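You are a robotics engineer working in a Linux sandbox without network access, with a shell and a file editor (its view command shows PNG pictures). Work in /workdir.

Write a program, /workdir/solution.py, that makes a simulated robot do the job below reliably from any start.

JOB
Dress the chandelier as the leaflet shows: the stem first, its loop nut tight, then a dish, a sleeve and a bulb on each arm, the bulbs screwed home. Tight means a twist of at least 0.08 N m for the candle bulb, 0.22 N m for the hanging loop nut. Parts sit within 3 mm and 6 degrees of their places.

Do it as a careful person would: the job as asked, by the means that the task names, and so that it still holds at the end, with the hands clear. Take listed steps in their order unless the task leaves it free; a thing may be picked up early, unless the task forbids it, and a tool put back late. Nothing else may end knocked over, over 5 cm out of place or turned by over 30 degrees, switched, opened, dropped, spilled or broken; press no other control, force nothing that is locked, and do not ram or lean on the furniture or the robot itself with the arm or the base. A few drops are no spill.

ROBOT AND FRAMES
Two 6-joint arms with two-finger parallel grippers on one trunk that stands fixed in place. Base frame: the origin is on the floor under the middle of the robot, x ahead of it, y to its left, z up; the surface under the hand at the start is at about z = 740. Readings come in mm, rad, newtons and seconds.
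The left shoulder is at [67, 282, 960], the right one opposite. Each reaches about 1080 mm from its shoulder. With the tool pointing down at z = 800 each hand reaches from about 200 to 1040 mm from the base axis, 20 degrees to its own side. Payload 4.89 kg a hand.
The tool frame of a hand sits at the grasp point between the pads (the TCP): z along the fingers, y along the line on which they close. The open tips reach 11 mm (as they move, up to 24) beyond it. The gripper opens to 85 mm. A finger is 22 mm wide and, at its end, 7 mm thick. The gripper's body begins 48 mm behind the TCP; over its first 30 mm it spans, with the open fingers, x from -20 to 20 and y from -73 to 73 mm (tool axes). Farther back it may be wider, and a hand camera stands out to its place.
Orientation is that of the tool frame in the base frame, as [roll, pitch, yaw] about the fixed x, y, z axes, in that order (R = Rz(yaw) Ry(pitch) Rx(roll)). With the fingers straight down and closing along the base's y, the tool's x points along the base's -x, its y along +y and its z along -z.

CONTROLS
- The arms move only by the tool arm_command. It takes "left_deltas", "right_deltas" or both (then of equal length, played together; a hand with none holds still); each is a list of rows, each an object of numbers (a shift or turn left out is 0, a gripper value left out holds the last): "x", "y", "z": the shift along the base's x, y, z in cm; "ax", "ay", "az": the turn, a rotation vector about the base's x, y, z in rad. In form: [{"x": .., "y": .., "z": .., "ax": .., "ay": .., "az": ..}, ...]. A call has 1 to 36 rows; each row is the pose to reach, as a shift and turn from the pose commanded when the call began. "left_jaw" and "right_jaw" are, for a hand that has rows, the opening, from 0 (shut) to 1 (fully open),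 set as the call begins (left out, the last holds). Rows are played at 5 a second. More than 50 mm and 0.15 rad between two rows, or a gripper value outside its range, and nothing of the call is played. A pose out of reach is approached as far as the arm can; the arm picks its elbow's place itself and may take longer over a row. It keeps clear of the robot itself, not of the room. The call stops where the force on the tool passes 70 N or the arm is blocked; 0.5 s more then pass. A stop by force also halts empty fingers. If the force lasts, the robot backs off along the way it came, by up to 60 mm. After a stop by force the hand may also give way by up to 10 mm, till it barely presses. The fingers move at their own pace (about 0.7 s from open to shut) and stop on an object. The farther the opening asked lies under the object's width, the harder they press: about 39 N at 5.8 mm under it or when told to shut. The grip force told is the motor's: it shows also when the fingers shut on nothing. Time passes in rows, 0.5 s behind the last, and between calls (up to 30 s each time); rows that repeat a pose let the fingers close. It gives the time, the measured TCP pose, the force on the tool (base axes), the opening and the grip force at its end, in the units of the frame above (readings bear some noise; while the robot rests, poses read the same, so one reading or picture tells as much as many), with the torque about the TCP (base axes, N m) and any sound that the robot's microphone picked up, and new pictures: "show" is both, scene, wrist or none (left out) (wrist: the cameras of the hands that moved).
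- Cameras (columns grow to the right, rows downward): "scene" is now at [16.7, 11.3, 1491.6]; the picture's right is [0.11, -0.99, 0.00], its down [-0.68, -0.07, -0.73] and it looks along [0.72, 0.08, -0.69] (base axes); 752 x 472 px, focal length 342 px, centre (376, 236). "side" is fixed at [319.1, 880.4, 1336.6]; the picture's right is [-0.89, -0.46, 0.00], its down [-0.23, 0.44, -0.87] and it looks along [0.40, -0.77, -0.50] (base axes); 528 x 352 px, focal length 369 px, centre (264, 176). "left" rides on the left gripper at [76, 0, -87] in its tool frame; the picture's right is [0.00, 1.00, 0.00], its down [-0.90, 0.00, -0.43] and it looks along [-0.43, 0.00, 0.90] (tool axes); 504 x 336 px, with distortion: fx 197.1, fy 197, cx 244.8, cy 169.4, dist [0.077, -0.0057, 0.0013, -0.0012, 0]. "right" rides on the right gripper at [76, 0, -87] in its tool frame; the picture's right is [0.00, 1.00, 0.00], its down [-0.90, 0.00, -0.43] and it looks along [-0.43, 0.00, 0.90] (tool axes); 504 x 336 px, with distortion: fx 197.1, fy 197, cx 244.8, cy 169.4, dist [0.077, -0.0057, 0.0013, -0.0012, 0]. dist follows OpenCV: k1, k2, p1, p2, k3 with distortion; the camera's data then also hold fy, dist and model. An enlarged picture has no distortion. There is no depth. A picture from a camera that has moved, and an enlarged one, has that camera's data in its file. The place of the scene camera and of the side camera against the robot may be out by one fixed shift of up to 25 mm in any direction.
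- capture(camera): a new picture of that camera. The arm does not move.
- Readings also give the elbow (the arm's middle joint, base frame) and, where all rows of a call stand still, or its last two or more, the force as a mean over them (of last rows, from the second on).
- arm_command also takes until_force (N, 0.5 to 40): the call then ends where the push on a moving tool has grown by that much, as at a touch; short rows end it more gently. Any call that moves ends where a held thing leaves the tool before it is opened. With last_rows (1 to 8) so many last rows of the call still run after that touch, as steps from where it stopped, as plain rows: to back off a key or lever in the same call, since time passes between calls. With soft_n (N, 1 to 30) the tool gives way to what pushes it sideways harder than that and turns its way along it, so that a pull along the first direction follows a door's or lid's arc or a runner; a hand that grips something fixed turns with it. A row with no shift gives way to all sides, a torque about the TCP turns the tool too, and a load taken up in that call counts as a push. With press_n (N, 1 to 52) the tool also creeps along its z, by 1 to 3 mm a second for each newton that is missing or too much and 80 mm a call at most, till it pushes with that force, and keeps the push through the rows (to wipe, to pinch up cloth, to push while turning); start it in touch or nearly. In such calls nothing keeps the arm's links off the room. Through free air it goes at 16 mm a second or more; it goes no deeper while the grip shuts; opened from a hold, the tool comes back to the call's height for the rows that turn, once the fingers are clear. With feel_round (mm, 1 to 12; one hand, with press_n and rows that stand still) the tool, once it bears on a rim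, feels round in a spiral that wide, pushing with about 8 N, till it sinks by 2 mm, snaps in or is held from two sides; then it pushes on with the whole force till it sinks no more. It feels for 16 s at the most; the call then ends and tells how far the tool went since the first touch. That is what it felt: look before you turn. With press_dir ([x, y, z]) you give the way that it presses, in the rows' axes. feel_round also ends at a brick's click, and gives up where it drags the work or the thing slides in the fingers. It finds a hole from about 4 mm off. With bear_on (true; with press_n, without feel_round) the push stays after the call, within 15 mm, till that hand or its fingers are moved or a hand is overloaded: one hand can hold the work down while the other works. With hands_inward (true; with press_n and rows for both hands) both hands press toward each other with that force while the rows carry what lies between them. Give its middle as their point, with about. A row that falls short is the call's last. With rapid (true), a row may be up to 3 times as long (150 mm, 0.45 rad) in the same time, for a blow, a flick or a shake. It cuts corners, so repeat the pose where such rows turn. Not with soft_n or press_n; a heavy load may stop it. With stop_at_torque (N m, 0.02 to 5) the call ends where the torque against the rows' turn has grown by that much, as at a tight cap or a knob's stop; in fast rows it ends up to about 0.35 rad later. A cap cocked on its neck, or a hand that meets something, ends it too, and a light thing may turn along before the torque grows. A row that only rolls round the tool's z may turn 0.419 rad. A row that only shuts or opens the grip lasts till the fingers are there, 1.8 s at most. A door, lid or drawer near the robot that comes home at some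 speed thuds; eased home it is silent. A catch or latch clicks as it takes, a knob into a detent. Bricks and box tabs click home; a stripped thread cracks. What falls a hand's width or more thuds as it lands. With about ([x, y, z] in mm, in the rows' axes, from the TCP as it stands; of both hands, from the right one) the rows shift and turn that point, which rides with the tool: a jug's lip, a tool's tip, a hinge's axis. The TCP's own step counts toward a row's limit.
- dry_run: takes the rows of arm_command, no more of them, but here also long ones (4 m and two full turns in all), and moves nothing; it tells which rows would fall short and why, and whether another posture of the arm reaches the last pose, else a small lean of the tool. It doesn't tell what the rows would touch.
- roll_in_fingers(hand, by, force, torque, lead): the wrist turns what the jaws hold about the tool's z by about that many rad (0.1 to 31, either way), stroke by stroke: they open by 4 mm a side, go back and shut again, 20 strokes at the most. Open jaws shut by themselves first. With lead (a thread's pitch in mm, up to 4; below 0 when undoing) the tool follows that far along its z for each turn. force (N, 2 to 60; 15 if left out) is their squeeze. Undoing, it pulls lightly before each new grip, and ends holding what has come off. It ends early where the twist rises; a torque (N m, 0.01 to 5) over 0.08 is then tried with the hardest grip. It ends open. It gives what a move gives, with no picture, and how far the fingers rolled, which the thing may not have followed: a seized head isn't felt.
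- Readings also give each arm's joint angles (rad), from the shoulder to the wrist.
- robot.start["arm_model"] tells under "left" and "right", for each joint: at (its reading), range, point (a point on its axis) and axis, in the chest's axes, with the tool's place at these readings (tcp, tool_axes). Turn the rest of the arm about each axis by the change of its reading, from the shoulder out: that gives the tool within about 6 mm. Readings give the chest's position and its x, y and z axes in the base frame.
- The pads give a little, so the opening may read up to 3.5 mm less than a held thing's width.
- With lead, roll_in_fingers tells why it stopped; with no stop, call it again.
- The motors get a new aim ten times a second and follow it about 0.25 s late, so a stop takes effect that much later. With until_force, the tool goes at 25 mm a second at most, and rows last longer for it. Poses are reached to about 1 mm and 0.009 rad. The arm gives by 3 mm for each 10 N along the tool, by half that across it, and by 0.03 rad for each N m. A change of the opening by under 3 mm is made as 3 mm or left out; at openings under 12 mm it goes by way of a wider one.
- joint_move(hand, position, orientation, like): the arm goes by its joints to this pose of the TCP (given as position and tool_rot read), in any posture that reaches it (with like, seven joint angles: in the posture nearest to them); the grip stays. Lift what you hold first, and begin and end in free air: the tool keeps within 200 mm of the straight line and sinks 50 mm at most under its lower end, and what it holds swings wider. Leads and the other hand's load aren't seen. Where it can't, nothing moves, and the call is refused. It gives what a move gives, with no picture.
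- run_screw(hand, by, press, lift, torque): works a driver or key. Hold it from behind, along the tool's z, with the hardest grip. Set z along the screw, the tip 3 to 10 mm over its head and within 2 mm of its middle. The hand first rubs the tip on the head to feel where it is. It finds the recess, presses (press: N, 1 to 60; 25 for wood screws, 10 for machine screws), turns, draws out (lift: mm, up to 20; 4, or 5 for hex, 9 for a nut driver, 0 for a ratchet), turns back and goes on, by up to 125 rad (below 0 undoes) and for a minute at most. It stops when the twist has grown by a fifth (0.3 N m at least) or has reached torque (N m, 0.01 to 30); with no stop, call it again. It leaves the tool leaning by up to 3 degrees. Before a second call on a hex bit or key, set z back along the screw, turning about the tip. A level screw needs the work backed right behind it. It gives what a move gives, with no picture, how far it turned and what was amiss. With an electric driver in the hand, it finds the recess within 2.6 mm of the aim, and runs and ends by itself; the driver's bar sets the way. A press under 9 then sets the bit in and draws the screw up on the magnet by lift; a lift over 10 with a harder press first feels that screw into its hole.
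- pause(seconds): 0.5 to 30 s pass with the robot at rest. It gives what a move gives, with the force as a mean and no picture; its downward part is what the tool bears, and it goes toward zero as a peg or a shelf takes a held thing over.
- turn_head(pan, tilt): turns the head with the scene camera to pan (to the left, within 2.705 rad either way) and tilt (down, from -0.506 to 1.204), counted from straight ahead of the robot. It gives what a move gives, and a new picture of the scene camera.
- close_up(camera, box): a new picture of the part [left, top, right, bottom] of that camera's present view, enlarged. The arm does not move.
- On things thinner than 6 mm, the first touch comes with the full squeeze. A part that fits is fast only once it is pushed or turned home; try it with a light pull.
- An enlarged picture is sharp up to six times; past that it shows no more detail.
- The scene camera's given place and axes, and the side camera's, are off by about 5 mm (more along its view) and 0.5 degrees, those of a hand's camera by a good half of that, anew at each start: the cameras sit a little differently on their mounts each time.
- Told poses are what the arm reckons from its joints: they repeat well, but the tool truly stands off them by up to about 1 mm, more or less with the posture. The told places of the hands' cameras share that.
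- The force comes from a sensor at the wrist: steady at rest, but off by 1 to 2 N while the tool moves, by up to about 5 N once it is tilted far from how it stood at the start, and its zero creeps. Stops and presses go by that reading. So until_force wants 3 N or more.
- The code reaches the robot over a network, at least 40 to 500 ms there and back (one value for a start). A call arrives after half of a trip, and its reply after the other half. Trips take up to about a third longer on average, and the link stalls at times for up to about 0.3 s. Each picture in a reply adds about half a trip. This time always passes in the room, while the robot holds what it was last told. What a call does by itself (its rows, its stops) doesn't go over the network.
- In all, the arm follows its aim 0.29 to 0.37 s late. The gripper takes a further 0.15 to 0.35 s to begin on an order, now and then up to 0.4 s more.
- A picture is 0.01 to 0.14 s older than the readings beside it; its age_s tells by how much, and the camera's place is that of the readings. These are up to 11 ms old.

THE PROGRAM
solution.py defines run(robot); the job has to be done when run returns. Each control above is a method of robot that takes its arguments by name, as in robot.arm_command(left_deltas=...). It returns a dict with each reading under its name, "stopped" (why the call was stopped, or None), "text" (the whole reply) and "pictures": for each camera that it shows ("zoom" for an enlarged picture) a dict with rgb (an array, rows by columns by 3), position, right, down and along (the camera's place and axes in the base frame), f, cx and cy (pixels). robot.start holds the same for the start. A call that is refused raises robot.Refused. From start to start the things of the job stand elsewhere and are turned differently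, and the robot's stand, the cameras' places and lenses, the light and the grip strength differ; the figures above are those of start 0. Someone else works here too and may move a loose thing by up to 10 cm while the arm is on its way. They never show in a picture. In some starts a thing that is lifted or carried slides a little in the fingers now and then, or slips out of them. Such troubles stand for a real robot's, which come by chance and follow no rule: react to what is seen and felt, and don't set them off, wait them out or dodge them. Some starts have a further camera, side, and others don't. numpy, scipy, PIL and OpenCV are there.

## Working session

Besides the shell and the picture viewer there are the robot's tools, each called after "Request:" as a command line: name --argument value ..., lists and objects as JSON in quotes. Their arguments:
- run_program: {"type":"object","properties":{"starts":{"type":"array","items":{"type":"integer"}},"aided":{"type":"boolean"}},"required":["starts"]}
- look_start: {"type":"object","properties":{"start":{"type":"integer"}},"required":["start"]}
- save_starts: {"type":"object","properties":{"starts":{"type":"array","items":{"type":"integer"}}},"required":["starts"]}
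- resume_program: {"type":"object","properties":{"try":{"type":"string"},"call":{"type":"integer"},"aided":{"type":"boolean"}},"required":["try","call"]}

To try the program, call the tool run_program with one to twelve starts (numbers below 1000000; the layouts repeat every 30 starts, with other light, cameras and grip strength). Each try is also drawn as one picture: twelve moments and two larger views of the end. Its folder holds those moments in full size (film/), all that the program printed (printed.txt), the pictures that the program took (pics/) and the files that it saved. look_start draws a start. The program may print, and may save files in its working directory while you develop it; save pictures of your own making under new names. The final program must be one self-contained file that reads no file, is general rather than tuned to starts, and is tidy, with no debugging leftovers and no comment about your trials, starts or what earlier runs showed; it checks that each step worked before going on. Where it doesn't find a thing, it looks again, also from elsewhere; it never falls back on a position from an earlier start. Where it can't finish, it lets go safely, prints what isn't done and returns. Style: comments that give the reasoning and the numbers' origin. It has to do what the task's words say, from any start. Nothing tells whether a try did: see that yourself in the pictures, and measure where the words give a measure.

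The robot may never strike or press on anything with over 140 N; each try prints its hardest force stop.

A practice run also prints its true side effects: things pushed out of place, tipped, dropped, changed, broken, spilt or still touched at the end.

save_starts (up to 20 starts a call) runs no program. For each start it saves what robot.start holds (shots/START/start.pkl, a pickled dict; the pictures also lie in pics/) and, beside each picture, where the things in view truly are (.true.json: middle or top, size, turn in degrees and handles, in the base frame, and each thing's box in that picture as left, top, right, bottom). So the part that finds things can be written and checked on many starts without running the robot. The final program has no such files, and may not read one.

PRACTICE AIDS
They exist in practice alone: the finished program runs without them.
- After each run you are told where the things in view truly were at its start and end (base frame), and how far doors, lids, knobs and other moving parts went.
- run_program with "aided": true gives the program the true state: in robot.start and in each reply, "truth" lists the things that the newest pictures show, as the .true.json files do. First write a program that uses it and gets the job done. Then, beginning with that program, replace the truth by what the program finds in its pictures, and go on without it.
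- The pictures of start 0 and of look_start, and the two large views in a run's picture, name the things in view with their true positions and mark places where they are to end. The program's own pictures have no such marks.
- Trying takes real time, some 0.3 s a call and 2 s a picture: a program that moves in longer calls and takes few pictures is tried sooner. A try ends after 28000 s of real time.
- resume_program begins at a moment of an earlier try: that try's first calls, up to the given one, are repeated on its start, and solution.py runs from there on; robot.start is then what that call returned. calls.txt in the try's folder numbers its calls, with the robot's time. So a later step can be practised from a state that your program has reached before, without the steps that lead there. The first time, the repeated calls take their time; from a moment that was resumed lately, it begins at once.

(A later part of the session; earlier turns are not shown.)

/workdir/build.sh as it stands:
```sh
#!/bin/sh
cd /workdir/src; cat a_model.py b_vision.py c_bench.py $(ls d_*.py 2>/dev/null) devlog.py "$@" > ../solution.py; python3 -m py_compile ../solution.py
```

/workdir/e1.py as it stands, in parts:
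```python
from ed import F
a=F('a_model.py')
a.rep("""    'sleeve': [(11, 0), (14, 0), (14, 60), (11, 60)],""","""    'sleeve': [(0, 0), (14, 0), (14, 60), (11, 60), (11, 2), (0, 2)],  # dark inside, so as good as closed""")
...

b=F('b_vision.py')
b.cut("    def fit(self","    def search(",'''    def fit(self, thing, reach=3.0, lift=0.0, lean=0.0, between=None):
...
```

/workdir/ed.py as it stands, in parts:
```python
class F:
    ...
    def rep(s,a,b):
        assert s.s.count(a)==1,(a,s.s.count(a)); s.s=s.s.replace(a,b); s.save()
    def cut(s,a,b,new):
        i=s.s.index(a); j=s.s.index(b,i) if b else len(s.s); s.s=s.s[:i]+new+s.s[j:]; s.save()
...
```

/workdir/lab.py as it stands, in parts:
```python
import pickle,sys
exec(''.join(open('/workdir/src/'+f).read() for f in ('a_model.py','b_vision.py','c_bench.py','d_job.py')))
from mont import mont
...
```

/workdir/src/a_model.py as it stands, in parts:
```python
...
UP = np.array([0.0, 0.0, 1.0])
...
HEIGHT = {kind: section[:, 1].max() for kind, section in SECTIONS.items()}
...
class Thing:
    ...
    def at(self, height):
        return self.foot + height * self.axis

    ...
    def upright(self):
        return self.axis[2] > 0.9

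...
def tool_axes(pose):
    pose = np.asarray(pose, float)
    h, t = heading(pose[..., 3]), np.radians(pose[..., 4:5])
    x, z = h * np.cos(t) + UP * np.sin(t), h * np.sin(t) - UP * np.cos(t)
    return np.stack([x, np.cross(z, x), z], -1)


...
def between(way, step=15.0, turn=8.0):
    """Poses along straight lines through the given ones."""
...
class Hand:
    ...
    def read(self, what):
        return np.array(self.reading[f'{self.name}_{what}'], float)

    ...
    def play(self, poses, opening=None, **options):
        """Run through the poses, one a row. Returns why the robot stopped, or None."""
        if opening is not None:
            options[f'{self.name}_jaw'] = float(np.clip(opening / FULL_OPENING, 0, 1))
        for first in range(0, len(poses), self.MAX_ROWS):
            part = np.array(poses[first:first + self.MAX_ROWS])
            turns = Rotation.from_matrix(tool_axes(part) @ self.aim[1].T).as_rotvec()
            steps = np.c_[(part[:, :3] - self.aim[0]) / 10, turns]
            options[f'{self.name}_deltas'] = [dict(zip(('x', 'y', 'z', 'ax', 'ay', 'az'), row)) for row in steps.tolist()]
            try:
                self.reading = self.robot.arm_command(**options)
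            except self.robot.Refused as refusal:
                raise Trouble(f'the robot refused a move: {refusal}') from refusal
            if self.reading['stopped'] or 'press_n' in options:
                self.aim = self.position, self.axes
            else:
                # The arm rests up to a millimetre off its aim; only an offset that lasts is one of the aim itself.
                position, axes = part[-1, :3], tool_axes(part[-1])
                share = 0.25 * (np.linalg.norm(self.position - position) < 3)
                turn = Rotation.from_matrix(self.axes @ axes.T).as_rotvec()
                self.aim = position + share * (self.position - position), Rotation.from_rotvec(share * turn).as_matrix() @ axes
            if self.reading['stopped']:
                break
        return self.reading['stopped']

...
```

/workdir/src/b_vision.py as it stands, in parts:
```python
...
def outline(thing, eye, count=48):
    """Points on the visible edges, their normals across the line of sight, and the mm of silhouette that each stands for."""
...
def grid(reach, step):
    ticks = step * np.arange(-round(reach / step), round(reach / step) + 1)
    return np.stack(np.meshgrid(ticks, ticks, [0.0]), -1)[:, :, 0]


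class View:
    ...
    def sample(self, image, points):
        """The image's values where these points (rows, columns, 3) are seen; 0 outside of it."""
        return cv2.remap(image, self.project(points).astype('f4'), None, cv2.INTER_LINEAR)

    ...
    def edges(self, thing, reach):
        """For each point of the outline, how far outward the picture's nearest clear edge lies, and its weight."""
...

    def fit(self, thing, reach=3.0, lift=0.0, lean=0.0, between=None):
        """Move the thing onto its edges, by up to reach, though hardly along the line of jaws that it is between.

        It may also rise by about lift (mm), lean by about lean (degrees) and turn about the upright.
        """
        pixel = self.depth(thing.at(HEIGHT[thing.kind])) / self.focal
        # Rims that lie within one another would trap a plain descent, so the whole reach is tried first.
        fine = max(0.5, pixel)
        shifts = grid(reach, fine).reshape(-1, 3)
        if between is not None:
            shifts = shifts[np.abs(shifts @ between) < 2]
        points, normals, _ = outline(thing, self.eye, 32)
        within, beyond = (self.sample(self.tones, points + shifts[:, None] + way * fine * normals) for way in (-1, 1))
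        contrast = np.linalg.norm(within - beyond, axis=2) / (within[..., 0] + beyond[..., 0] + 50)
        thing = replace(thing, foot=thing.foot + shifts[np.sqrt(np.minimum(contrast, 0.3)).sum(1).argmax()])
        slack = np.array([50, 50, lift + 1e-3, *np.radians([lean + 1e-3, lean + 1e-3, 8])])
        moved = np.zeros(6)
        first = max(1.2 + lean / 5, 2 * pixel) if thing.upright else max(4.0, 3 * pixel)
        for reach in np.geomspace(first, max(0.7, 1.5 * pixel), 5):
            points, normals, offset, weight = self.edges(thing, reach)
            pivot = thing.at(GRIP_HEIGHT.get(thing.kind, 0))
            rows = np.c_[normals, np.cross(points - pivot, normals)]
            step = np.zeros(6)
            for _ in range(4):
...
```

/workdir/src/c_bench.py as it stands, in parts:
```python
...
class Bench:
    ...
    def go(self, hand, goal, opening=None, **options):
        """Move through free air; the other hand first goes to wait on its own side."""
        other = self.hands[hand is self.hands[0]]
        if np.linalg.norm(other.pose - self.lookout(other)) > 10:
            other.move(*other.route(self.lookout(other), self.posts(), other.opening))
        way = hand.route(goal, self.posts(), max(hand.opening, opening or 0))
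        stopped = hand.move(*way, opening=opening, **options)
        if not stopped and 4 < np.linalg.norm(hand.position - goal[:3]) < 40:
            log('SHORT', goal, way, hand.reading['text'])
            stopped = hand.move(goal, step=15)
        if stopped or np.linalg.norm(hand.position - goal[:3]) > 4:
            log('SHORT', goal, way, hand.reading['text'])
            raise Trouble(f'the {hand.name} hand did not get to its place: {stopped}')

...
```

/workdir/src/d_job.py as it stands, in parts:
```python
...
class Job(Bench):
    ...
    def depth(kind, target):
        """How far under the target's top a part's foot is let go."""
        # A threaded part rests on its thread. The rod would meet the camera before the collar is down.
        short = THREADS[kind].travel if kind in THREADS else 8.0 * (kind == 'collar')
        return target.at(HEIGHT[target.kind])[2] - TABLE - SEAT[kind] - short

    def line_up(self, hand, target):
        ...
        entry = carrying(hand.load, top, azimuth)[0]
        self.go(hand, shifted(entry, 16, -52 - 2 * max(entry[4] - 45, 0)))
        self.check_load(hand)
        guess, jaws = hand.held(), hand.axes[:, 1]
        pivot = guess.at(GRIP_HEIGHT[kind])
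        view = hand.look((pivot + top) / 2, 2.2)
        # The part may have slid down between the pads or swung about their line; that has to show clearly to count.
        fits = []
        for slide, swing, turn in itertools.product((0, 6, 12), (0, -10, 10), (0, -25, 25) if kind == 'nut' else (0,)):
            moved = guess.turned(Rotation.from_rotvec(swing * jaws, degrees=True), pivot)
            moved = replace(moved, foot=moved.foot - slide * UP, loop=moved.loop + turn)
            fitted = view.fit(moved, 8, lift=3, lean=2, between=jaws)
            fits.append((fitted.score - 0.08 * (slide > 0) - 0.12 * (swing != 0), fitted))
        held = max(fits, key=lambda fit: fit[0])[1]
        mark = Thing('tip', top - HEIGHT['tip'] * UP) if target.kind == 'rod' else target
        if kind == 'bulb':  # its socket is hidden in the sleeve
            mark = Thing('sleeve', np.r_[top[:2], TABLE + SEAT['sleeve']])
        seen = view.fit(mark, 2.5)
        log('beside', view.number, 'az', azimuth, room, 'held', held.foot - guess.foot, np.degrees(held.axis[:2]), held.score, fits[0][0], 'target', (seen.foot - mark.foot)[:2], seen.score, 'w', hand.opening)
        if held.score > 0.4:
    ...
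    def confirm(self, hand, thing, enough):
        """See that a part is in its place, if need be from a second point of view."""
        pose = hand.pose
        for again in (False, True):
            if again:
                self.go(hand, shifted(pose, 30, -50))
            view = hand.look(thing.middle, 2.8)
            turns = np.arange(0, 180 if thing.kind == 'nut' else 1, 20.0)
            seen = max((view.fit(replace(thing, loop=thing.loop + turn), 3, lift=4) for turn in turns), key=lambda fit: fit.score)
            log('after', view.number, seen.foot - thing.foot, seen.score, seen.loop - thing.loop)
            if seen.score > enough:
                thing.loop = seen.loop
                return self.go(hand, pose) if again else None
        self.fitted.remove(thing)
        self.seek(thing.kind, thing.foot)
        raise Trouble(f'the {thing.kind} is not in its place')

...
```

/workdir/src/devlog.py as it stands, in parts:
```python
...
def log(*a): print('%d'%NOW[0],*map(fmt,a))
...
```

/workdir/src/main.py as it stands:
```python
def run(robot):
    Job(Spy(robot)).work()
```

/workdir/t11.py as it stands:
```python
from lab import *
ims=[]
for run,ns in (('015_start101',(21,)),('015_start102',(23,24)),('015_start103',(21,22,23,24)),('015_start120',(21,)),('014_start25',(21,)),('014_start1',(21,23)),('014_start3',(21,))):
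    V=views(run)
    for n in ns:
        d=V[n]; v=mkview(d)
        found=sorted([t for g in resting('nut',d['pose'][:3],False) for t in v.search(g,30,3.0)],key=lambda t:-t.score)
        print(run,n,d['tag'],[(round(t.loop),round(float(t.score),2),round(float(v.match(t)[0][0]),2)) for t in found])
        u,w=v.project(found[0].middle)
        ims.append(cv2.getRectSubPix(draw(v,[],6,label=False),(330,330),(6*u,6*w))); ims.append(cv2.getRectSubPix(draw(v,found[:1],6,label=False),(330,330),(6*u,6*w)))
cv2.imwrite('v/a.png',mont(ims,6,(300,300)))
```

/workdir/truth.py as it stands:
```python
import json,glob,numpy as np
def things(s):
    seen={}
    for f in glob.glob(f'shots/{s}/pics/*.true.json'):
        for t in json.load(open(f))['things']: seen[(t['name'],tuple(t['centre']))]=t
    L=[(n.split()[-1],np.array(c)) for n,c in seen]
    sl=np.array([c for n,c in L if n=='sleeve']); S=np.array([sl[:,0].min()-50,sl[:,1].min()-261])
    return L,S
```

View /workdir/v/a.png

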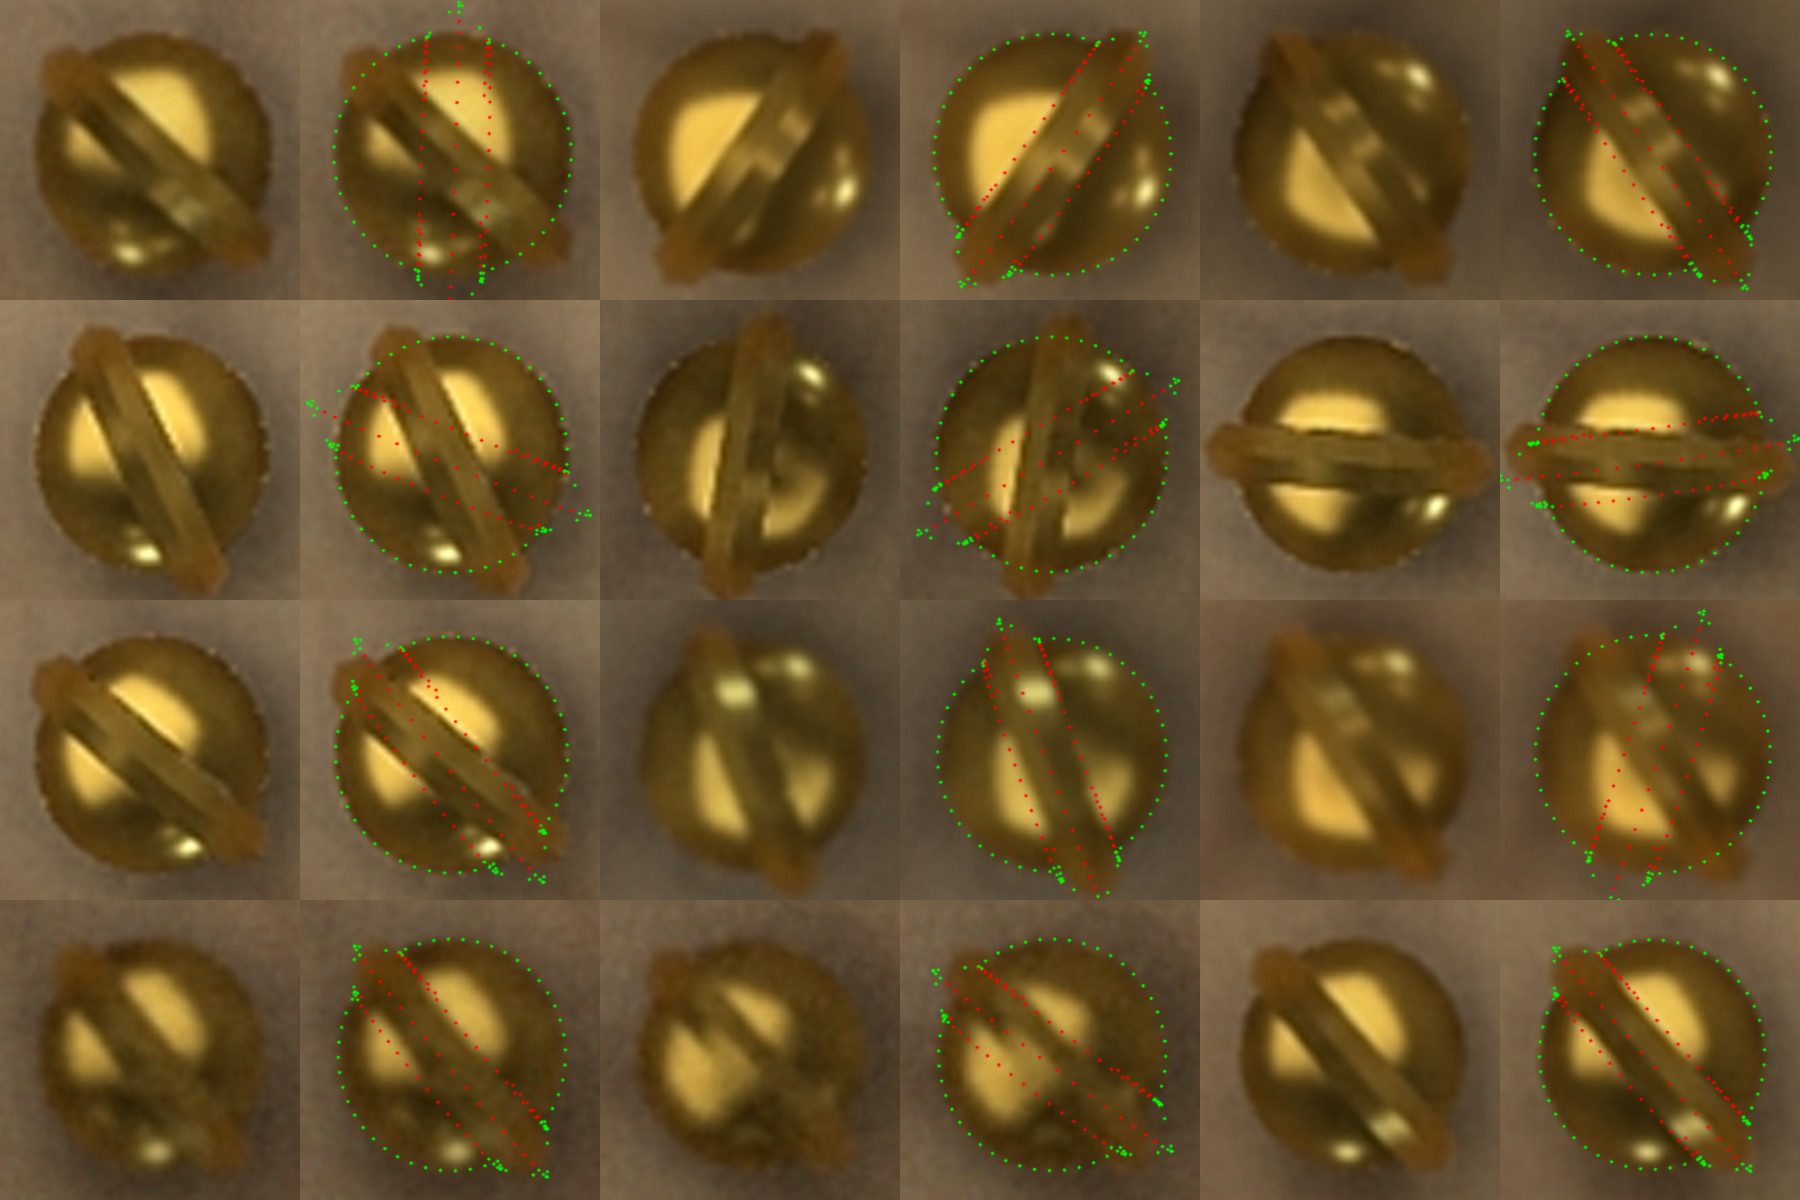

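```bash
cd /workdir && python3 - <<'E'
from ed import F
f=F('b_vision.py')
f.cut("    def fit(self","        slack = np.array",'''    def contrast(self, thing, probe, shifts=np.zeros((1, 3))):
        """For the thing moved by each shift, how much the picture changes across its edges."""
        points, normals, _ = outline(thing, self.eye, 32)
        within, beyond = (self.sample(self.tones, points + shifts[:, None] + way * probe * normals) for way in (-1, 1))
        change = np.linalg.norm(within - beyond, axis=2) / (within[..., 0] + beyond[..., 0] + 50)
        return np.sqrt(np.minimum(change, 0.3)).mean(1)

    def fit(self, thing, reach=3.0, lift=0.0, lean=0.0, between=None):
        """Move the thing onto its edges, by up to reach, though hardly along the line of jaws that it is between.

        It may also rise by about lift (mm), lean by about lean (degrees) and turn about the upright.
        """
        pixel = self.depth(thing.at(HEIGHT[thing.kind])) / self.focal
        # Rims that lie within one another would trap a plain descent, so the whole reach is tried first.
        fine = max(0.5, pixel)
        shifts = grid(reach, fine).reshape(-1, 3)
        if between is not None:
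            shifts = shifts[np.abs(shifts @ between) < 2]
        thing = replace(thing, foot=thing.foot + shifts[self.contrast(thing, fine, shifts).argmax()])
        if thing.kind == 'nut' and thing.upright:  # so is every heading of the ring
            thing = max((replace(thing, loop=thing.loop + turn) for turn in range(-90, 90, 5)),
                        key=lambda turned: self.contrast(turned, 2 * fine)[0])
''')
f=F('d_job.py')
f.rep("for slide, swing, turn in itertools.product((0, 6, 12), (0, -10, 10), (0, -25, 25) if kind == 'nut' else (0,)):","for slide, swing in itertools.product((0, 6, 12), (0, -10, 10)):")
f.rep('''            moved = replace(moved, foot=moved.foot - slide * UP, loop=moved.loop + turn)
            fitted = view.fit(moved, 8,''','''            fitted = view.fit(replace(moved, foot=moved.foot - slide * UP), 8,''')
f.cut("            turns = np.arange(0, 180 if thing.kind","            log('after'","            seen = view.fit(thing, 3, lift=4)\n")
f=F('a_model.py')
f.cut("                # The arm rests up to a millimetre","                turn = Rotation",'''                # The arm rests up to a millimetre off its aim; only an offset that lasts is one of the aim itself.
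                # While the jaws clamp something fixed, it is that which holds the hand off.
                position, axes = part[-1, :3], tool_axes(part[-1])
                free = self.load is not None or self.read('grip_force') < 5
                share = free * (0.25 if np.linalg.norm(self.position - position) < 2 else 0.8)
''')
f=F('c_bench.py')
f.rep("            log('SHORT', goal, way, hand.reading['text'])\n            stopped =","            log('SHORT', goal, hand.position)\n            stopped =")
f.rep("            log('SHORT', goal, way, hand.reading['text'])\n            raise","            log('SHORT', goal, way, hand.position, hand.read('joint angles'))\n            raise")
E
time python3 t11.py; cut -c1-200 runs/015_start101/printed.txt | sed -n '/CK 09/,/CK 17/p' | grep -v -E "CK|plan|shut"
```

```text
015_start101 21 grasp [(-43, 0.82, 0.92), (-43, 0.82, 0.92), (137, 0.82, 0.92), (137, 0.82, 0.92), (137, 0.82, 0.92), (118, 0.29, 0.43)]
015_start102 23 grasp [(-24, 0.77, 0.88), (156, 0.76, 0.88), (156, 0.76, 0.88), (156, 0.76, 0.88), (-24, 0.76, 0.88), (-24, 0.76, 0.88)]
015_start102 24 grasp [(-25, 0.74, 0.83), (-24, 0.73, 0.83), (-25, 0.73, 0.83), (155, 0.73, 0.82), (155, 0.73, 0.82), (155, 0.73, 0.82)]
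015_start103 21 grasp [(105, 0.78, 0.87), (106, 0.78, 0.87), (106, 0.78, 0.87), (106, 0.78, 0.87), (-74, 0.77, 0.87), (122, 0.21, 0.31)]
015_start103 22 grasp [(106, 0.75, 0.85), (106, 0.75, 0.85), (106, 0.74, 0.85), (106, 0.74, 0.85), (-74, 0.73, 0.85), (121, 0.18, 0.26)]
015_start103 23 grasp [(107, 0.76, 0.87), (107, 0.76, 0.87), (-75, 0.75, 0.87), (105, 0.74, 0.86), (105, 0.74, 0.86), (105, 0.74, 0.86)]
015_start103 24 grasp [(105, 0.75, 0.88), (105, 0.75, 0.88), (106, 0.75, 0.88), (106, 0.75, 0.88), (107, 0.73, 0.87), (-73, 0.71, 0.84)]
015_start120 21 grasp [(127, 0.77, 0.92), (126, 0.76, 0.91), (-54, 0.76, 0.9), (128, 0.73, 0.91), (-55, 0.73, 0.9), (123, 0.65, 0.87)]
014_start25 21 take [(137, 0.74, 0.85), (-42, 0.74, 0.85), (-42, 0.74, 0.85), (138, 0.73, 0.85), (137, 0.73, 0.85), (118, 0.25, 0.36)]
014_start1 21 take [(112, 0.76, 0.91), (112, 0.76, 0.91), (-65, 0.74, 0.91), (115, 0.73, 0.9), (115, 0.73, 0.9), (115, 0.73, 0.9)]
014_start1 23 take [(80, 0.74, 0.91), (77, 0.74, 0.9), (76, 0.74, 0.9), (77, 0.74, 0.9), (77, 0.74, 0.9), (64, 0.3, 0.44)]
014_start3 21 take [(122, 0.79, 0.89), (122, 0.79, 0.89), (122, 0.79, 0.89), (122, 0.79, 0.89), (-58, 0.79, 0.89), (-58, 0.79, 0.89)]
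465 beside 40 az -50.00 12.00 held [ 0.3 -0.4  0.5] [ 0.7 -0.1] 0.74 0.74 target [ 0.3 -0.4] 0.74 w 55.60
472 down 64.13 of 64.30 [ 0.3 -0.7] [ 2.  -1.1  0.4] w 55.60 row's line, as far along as the tool got
475 after 41 [ 0.3 -0.7 -0.7] 0.75 0.00
492 beside 43 az -60.00 12.00 held [ 0.4  0.1 -0.7] [0.2 0.1] 0.88 0.88 target [ 0.3 -0.1] 0.65 w 26.50
499 down 61.02 of 60.30 [-0.  -0.1] [ 1.3 -1.1 -0.1] w 26.50 row's line, as far along as the tool got
502 after 44 [ 0.4 -0.4 -0.8] 0.90 0.00
518 beside 46 az -35.00 12.00 held [ 0.   0.7 -0.6] [0.3 0.1] 0.90 0.90 target [ 0.4 -0.1] 0.72 w 26.50
524 down 61.17 of 60.30 [0.5 0.1] [ 0.9 -2.1  0.7] w 26.50 row's line, as far along as the tool got
528 after 47 [ 0.7 -0.5 -0.9] 0.88 0.00
544 beside 49 az -40.00 12.00 held [ 0.1 -0.2  0.1] [0.2 0. ] 0.74 0.74 target [ 0.3 -0.1] 0.68 w 26.50
551 down 60.84 of 60.30 [-0.2  0.1] [ 1.7 -2.2  0.2] w 26.50 row's line, as far along as the tool got
554 after 50 [ 0.3  0.2 -1.2] 0.89 0.00
572 beside 52 az -40.00 12.00 held [-0.5  0.8 -0.3] [ 0.5 -0.8] 0.78 0.78 target [ 0.2 -0.7] 0.68 w 26.50
576 down 0.15 of 60.30 [0.2 0.1] [ 0.5 -1.6  0.5] w 26.50 row's line, as far along as the tool got
578 down 0.25 of 60.30 [ 0.1 -0.3] [ 1.3 -1.9  1.2] w 26.50 row's line, as far along as the tool got
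591 feel 61.25 [0.1 1.5] [ 1.3 -2.7 -0.3] stopped in row 2 (left hand): it sank and bears again, or is held from two sides; the commanded pose is now the measured one t: 591.2
left_position: [739.2, 103.7, 875.6]
left_tool_rot: [3.138, -0.611, -0.71]
left_wrist_force: [1.3, -2.7, -0.3]
left_mean force: [1.09, -1.15, 4.94]
left_ft_torque: [0.17, 0.02, 0.08]
left_gripper_width: 26.5
left_grip_force: 42.8
left_joint angles: [0.155, 0.616, 0.0, 1.763, 2.915, 1.26, 2.
592 down 61.15 of 60.30 [-0.   1.4] [ 0.6 -2.9  0.6] w 26.50 row's line, as far along as the tool got
595 after 53 [ 0.4  0.7 -0.9] 0.90 0.00
613 beside 55 az -50.00 12.00 held [0.3 0.3 0.2] [-0.1 -0.2] 0.90 0.90 target [ 0.2 -0. ] 0.69 w 26.50
619 down 60.70 of 60.30 [ 0.4 -0.4] [ 1.1 -1.5  0.7] w 26.50 row's line, as far along as the tool got
623 after 56 [ 0.6 -0.7 -1.2] 0.88 -0.00
645 beside 58 az 55.00 12.00 held [-0.6 -0.6 -1.2] [-0.3  0.1] 0.76 0.76 target [0.3 0.1] 0.89 w 32.80
650 down 4.81 of 6.60 [0.5 1. ] [ 0.8 -1.1 -0.4] w 32.80 row's line, as far along as the tool got
652 after 59 [0.3 0.3 0.4] 0.97 -0.00
652 arc left 45 -35.00 -80.00
662 after 60 [ 0.  -0.4  0.7] 1.00 -0.00
669 stroke -35.00 -79.99 1009 w 32.80 [ 1.8 -0.2 -0.2] -13.00 
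676 stroke -35.00 -80.01 964 w 33.70 [ 2.4 -2.5  1.6] -18.00 
683 stroke -35.00 -80.02 919 w 32.40 [-0.1  0.6 -0.9] -17.00 
690 stroke -35.00 -79.96 874 w 33.70 [ 1.7 -0.2 -0.2] -24.00 
696 stroke -35.00 -80.04 829 w 33.10 [-3.2  1.5 -0.1] -22.00 
704 stroke -35.00 -80.00 784 w 33.70 [ 0.1  0.1 -0.6] -17.00 
711 stroke -35.00 -80.01 739 w 32.40 [-1.4 -1.2  1.3] -14.00 
719 stroke -35.00 -79.96 694 w 33.70 [ 1.8 -1.1 -0.5] -17.00 
726 stroke -35.00 -79.94 649 w 32.80 [ 0.8 -0.2 -0.9] -21.00 
733 stroke -35.00 -80.00 604 w 33.70 [-0.1 -0.9 -0.6] -19.00 
740 stroke -35.00 -79.99 559 w 32.40 [1.  0.1 1.7] -23.00 
747 stroke -35.00 -79.97 514 w 33.70 [ 5.1 -0.5  0.4] -23.00 
754 stroke -35.00 -80.00 469 w 33.10 [-4.2  0.4  0.6] -23.00 
760 stroke -35.00 -79.98 424 w 33.70 [ 2.8 -1.   2.9] -19.00 
767 stroke -35.00 -79.96 379 w 32.80 [-0.4  0.4 -0.7] -16.00 
774 stroke -35.00 -79.99 334 w 33.70 [ 0.7  0.3 -0.7] -23.00 
782 stroke -35.00 -80.01 289 w 32.40 [ 1.4  0.3 -0.6] -17.00 
789 stroke -35.00 -79.99 244 w 33.70 [ 2.6  0.1 -0.6] -14.00 
797 stroke -35.00 -80.02 199 w 32.80 [ 2.7 -0.2  1.6] -15.00 
804 stroke -35.00 -79.94 155 w 33.70 [ 2.9 -0.3 -0.3] -21.00 
811 stroke -35.00 -80.02 109 w 32.80 [2.4 0.  1.9] -18.00 
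818 stroke -35.00 -79.94 65 w 33.70 [ 1.  -1.8 -0.1] -17.00 
830 stroke -35.00 -79.99 20 w 32.80 [ 1.7 -0.3  3. ] -16.00 
845 stroke -35.00 -79.92 -25 w 33.70 [-0.3  0.4 -0.6] -6.00 
852 stroke -35.00 -35.84 -26 w 32.80 [ 1.1 -1.7 -0.2] -9.00 stopped in row 3 (left hand): the torque grew by the amount asked; the
859 tighten [11, 54] released 54.00
863 screwed True -28.72
886 beside 62 az 45.00 12.00 held [ 0.5  1.  -1.5] [-0.   0.2] 0.90 0.90 target [ 0.3 -0.2] 0.81 w 31.70
892 down 7.93 of 6.60 [-0.1  1. ] [ 0.7 -0.7  0.7] w 31.70 row's line, as far along as the tool got
894 after 63 [-0.2  0.   0.4] 0.99 -0.00
894 arc left 0 -25.00 -355.00
903 after 64 [ 1.1 -0.8  0.7] 0.82 -0.00
913 stroke -25.00 -355.08 724 w 32.00 [-0.8  0.3  0.3] 2.00 
924 stroke -25.00 -355.02 394 w 32.80 [-1.2  0.4  0.7] 3.00 
934 stroke -25.00 -355.00 64 w 32.80 [0.  0.1 0.4] 3.00 
955 stroke -25.00 -104.68 -15 w 32.00 [-0.9  0.6  0.5] -7.00 stopped in row 15 (left hand): the torque grew by the amount asked; th
969 tighten [7, 13, 12, 15, 13, 15, 13, 52] released 52.00
974 screwed True -26.69
real	0m11.034s
user	0m11.233s
sys	0m0.128s
```

```bash
cd /workdir && ./build.sh main.py && wc -l solution.py src/*.py && timeout 500 python3 mock.py 3 0 2>&1 | tail -20
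```

```text
  1357 solution.py
   470 src/a_model.py
   221 src/b_vision.py
   182 src/c_bench.py
   437 src/d_job.py
    38 src/dev0.py
    53 src/dev1.py
    19 src/dev2.py
    26 src/dev3.py
    13 src/dev4.py
    45 src/devlog.py
     2 src/main.py
  2863 total
The chandelier is dressed.
3 sim 1069 s, cpu 11 s, calls 339, pics 75, on frame 20
The chandelier is dressed.
0 sim 1070 s, cpu 17 s, calls 327, pics 75, on frame 20
```

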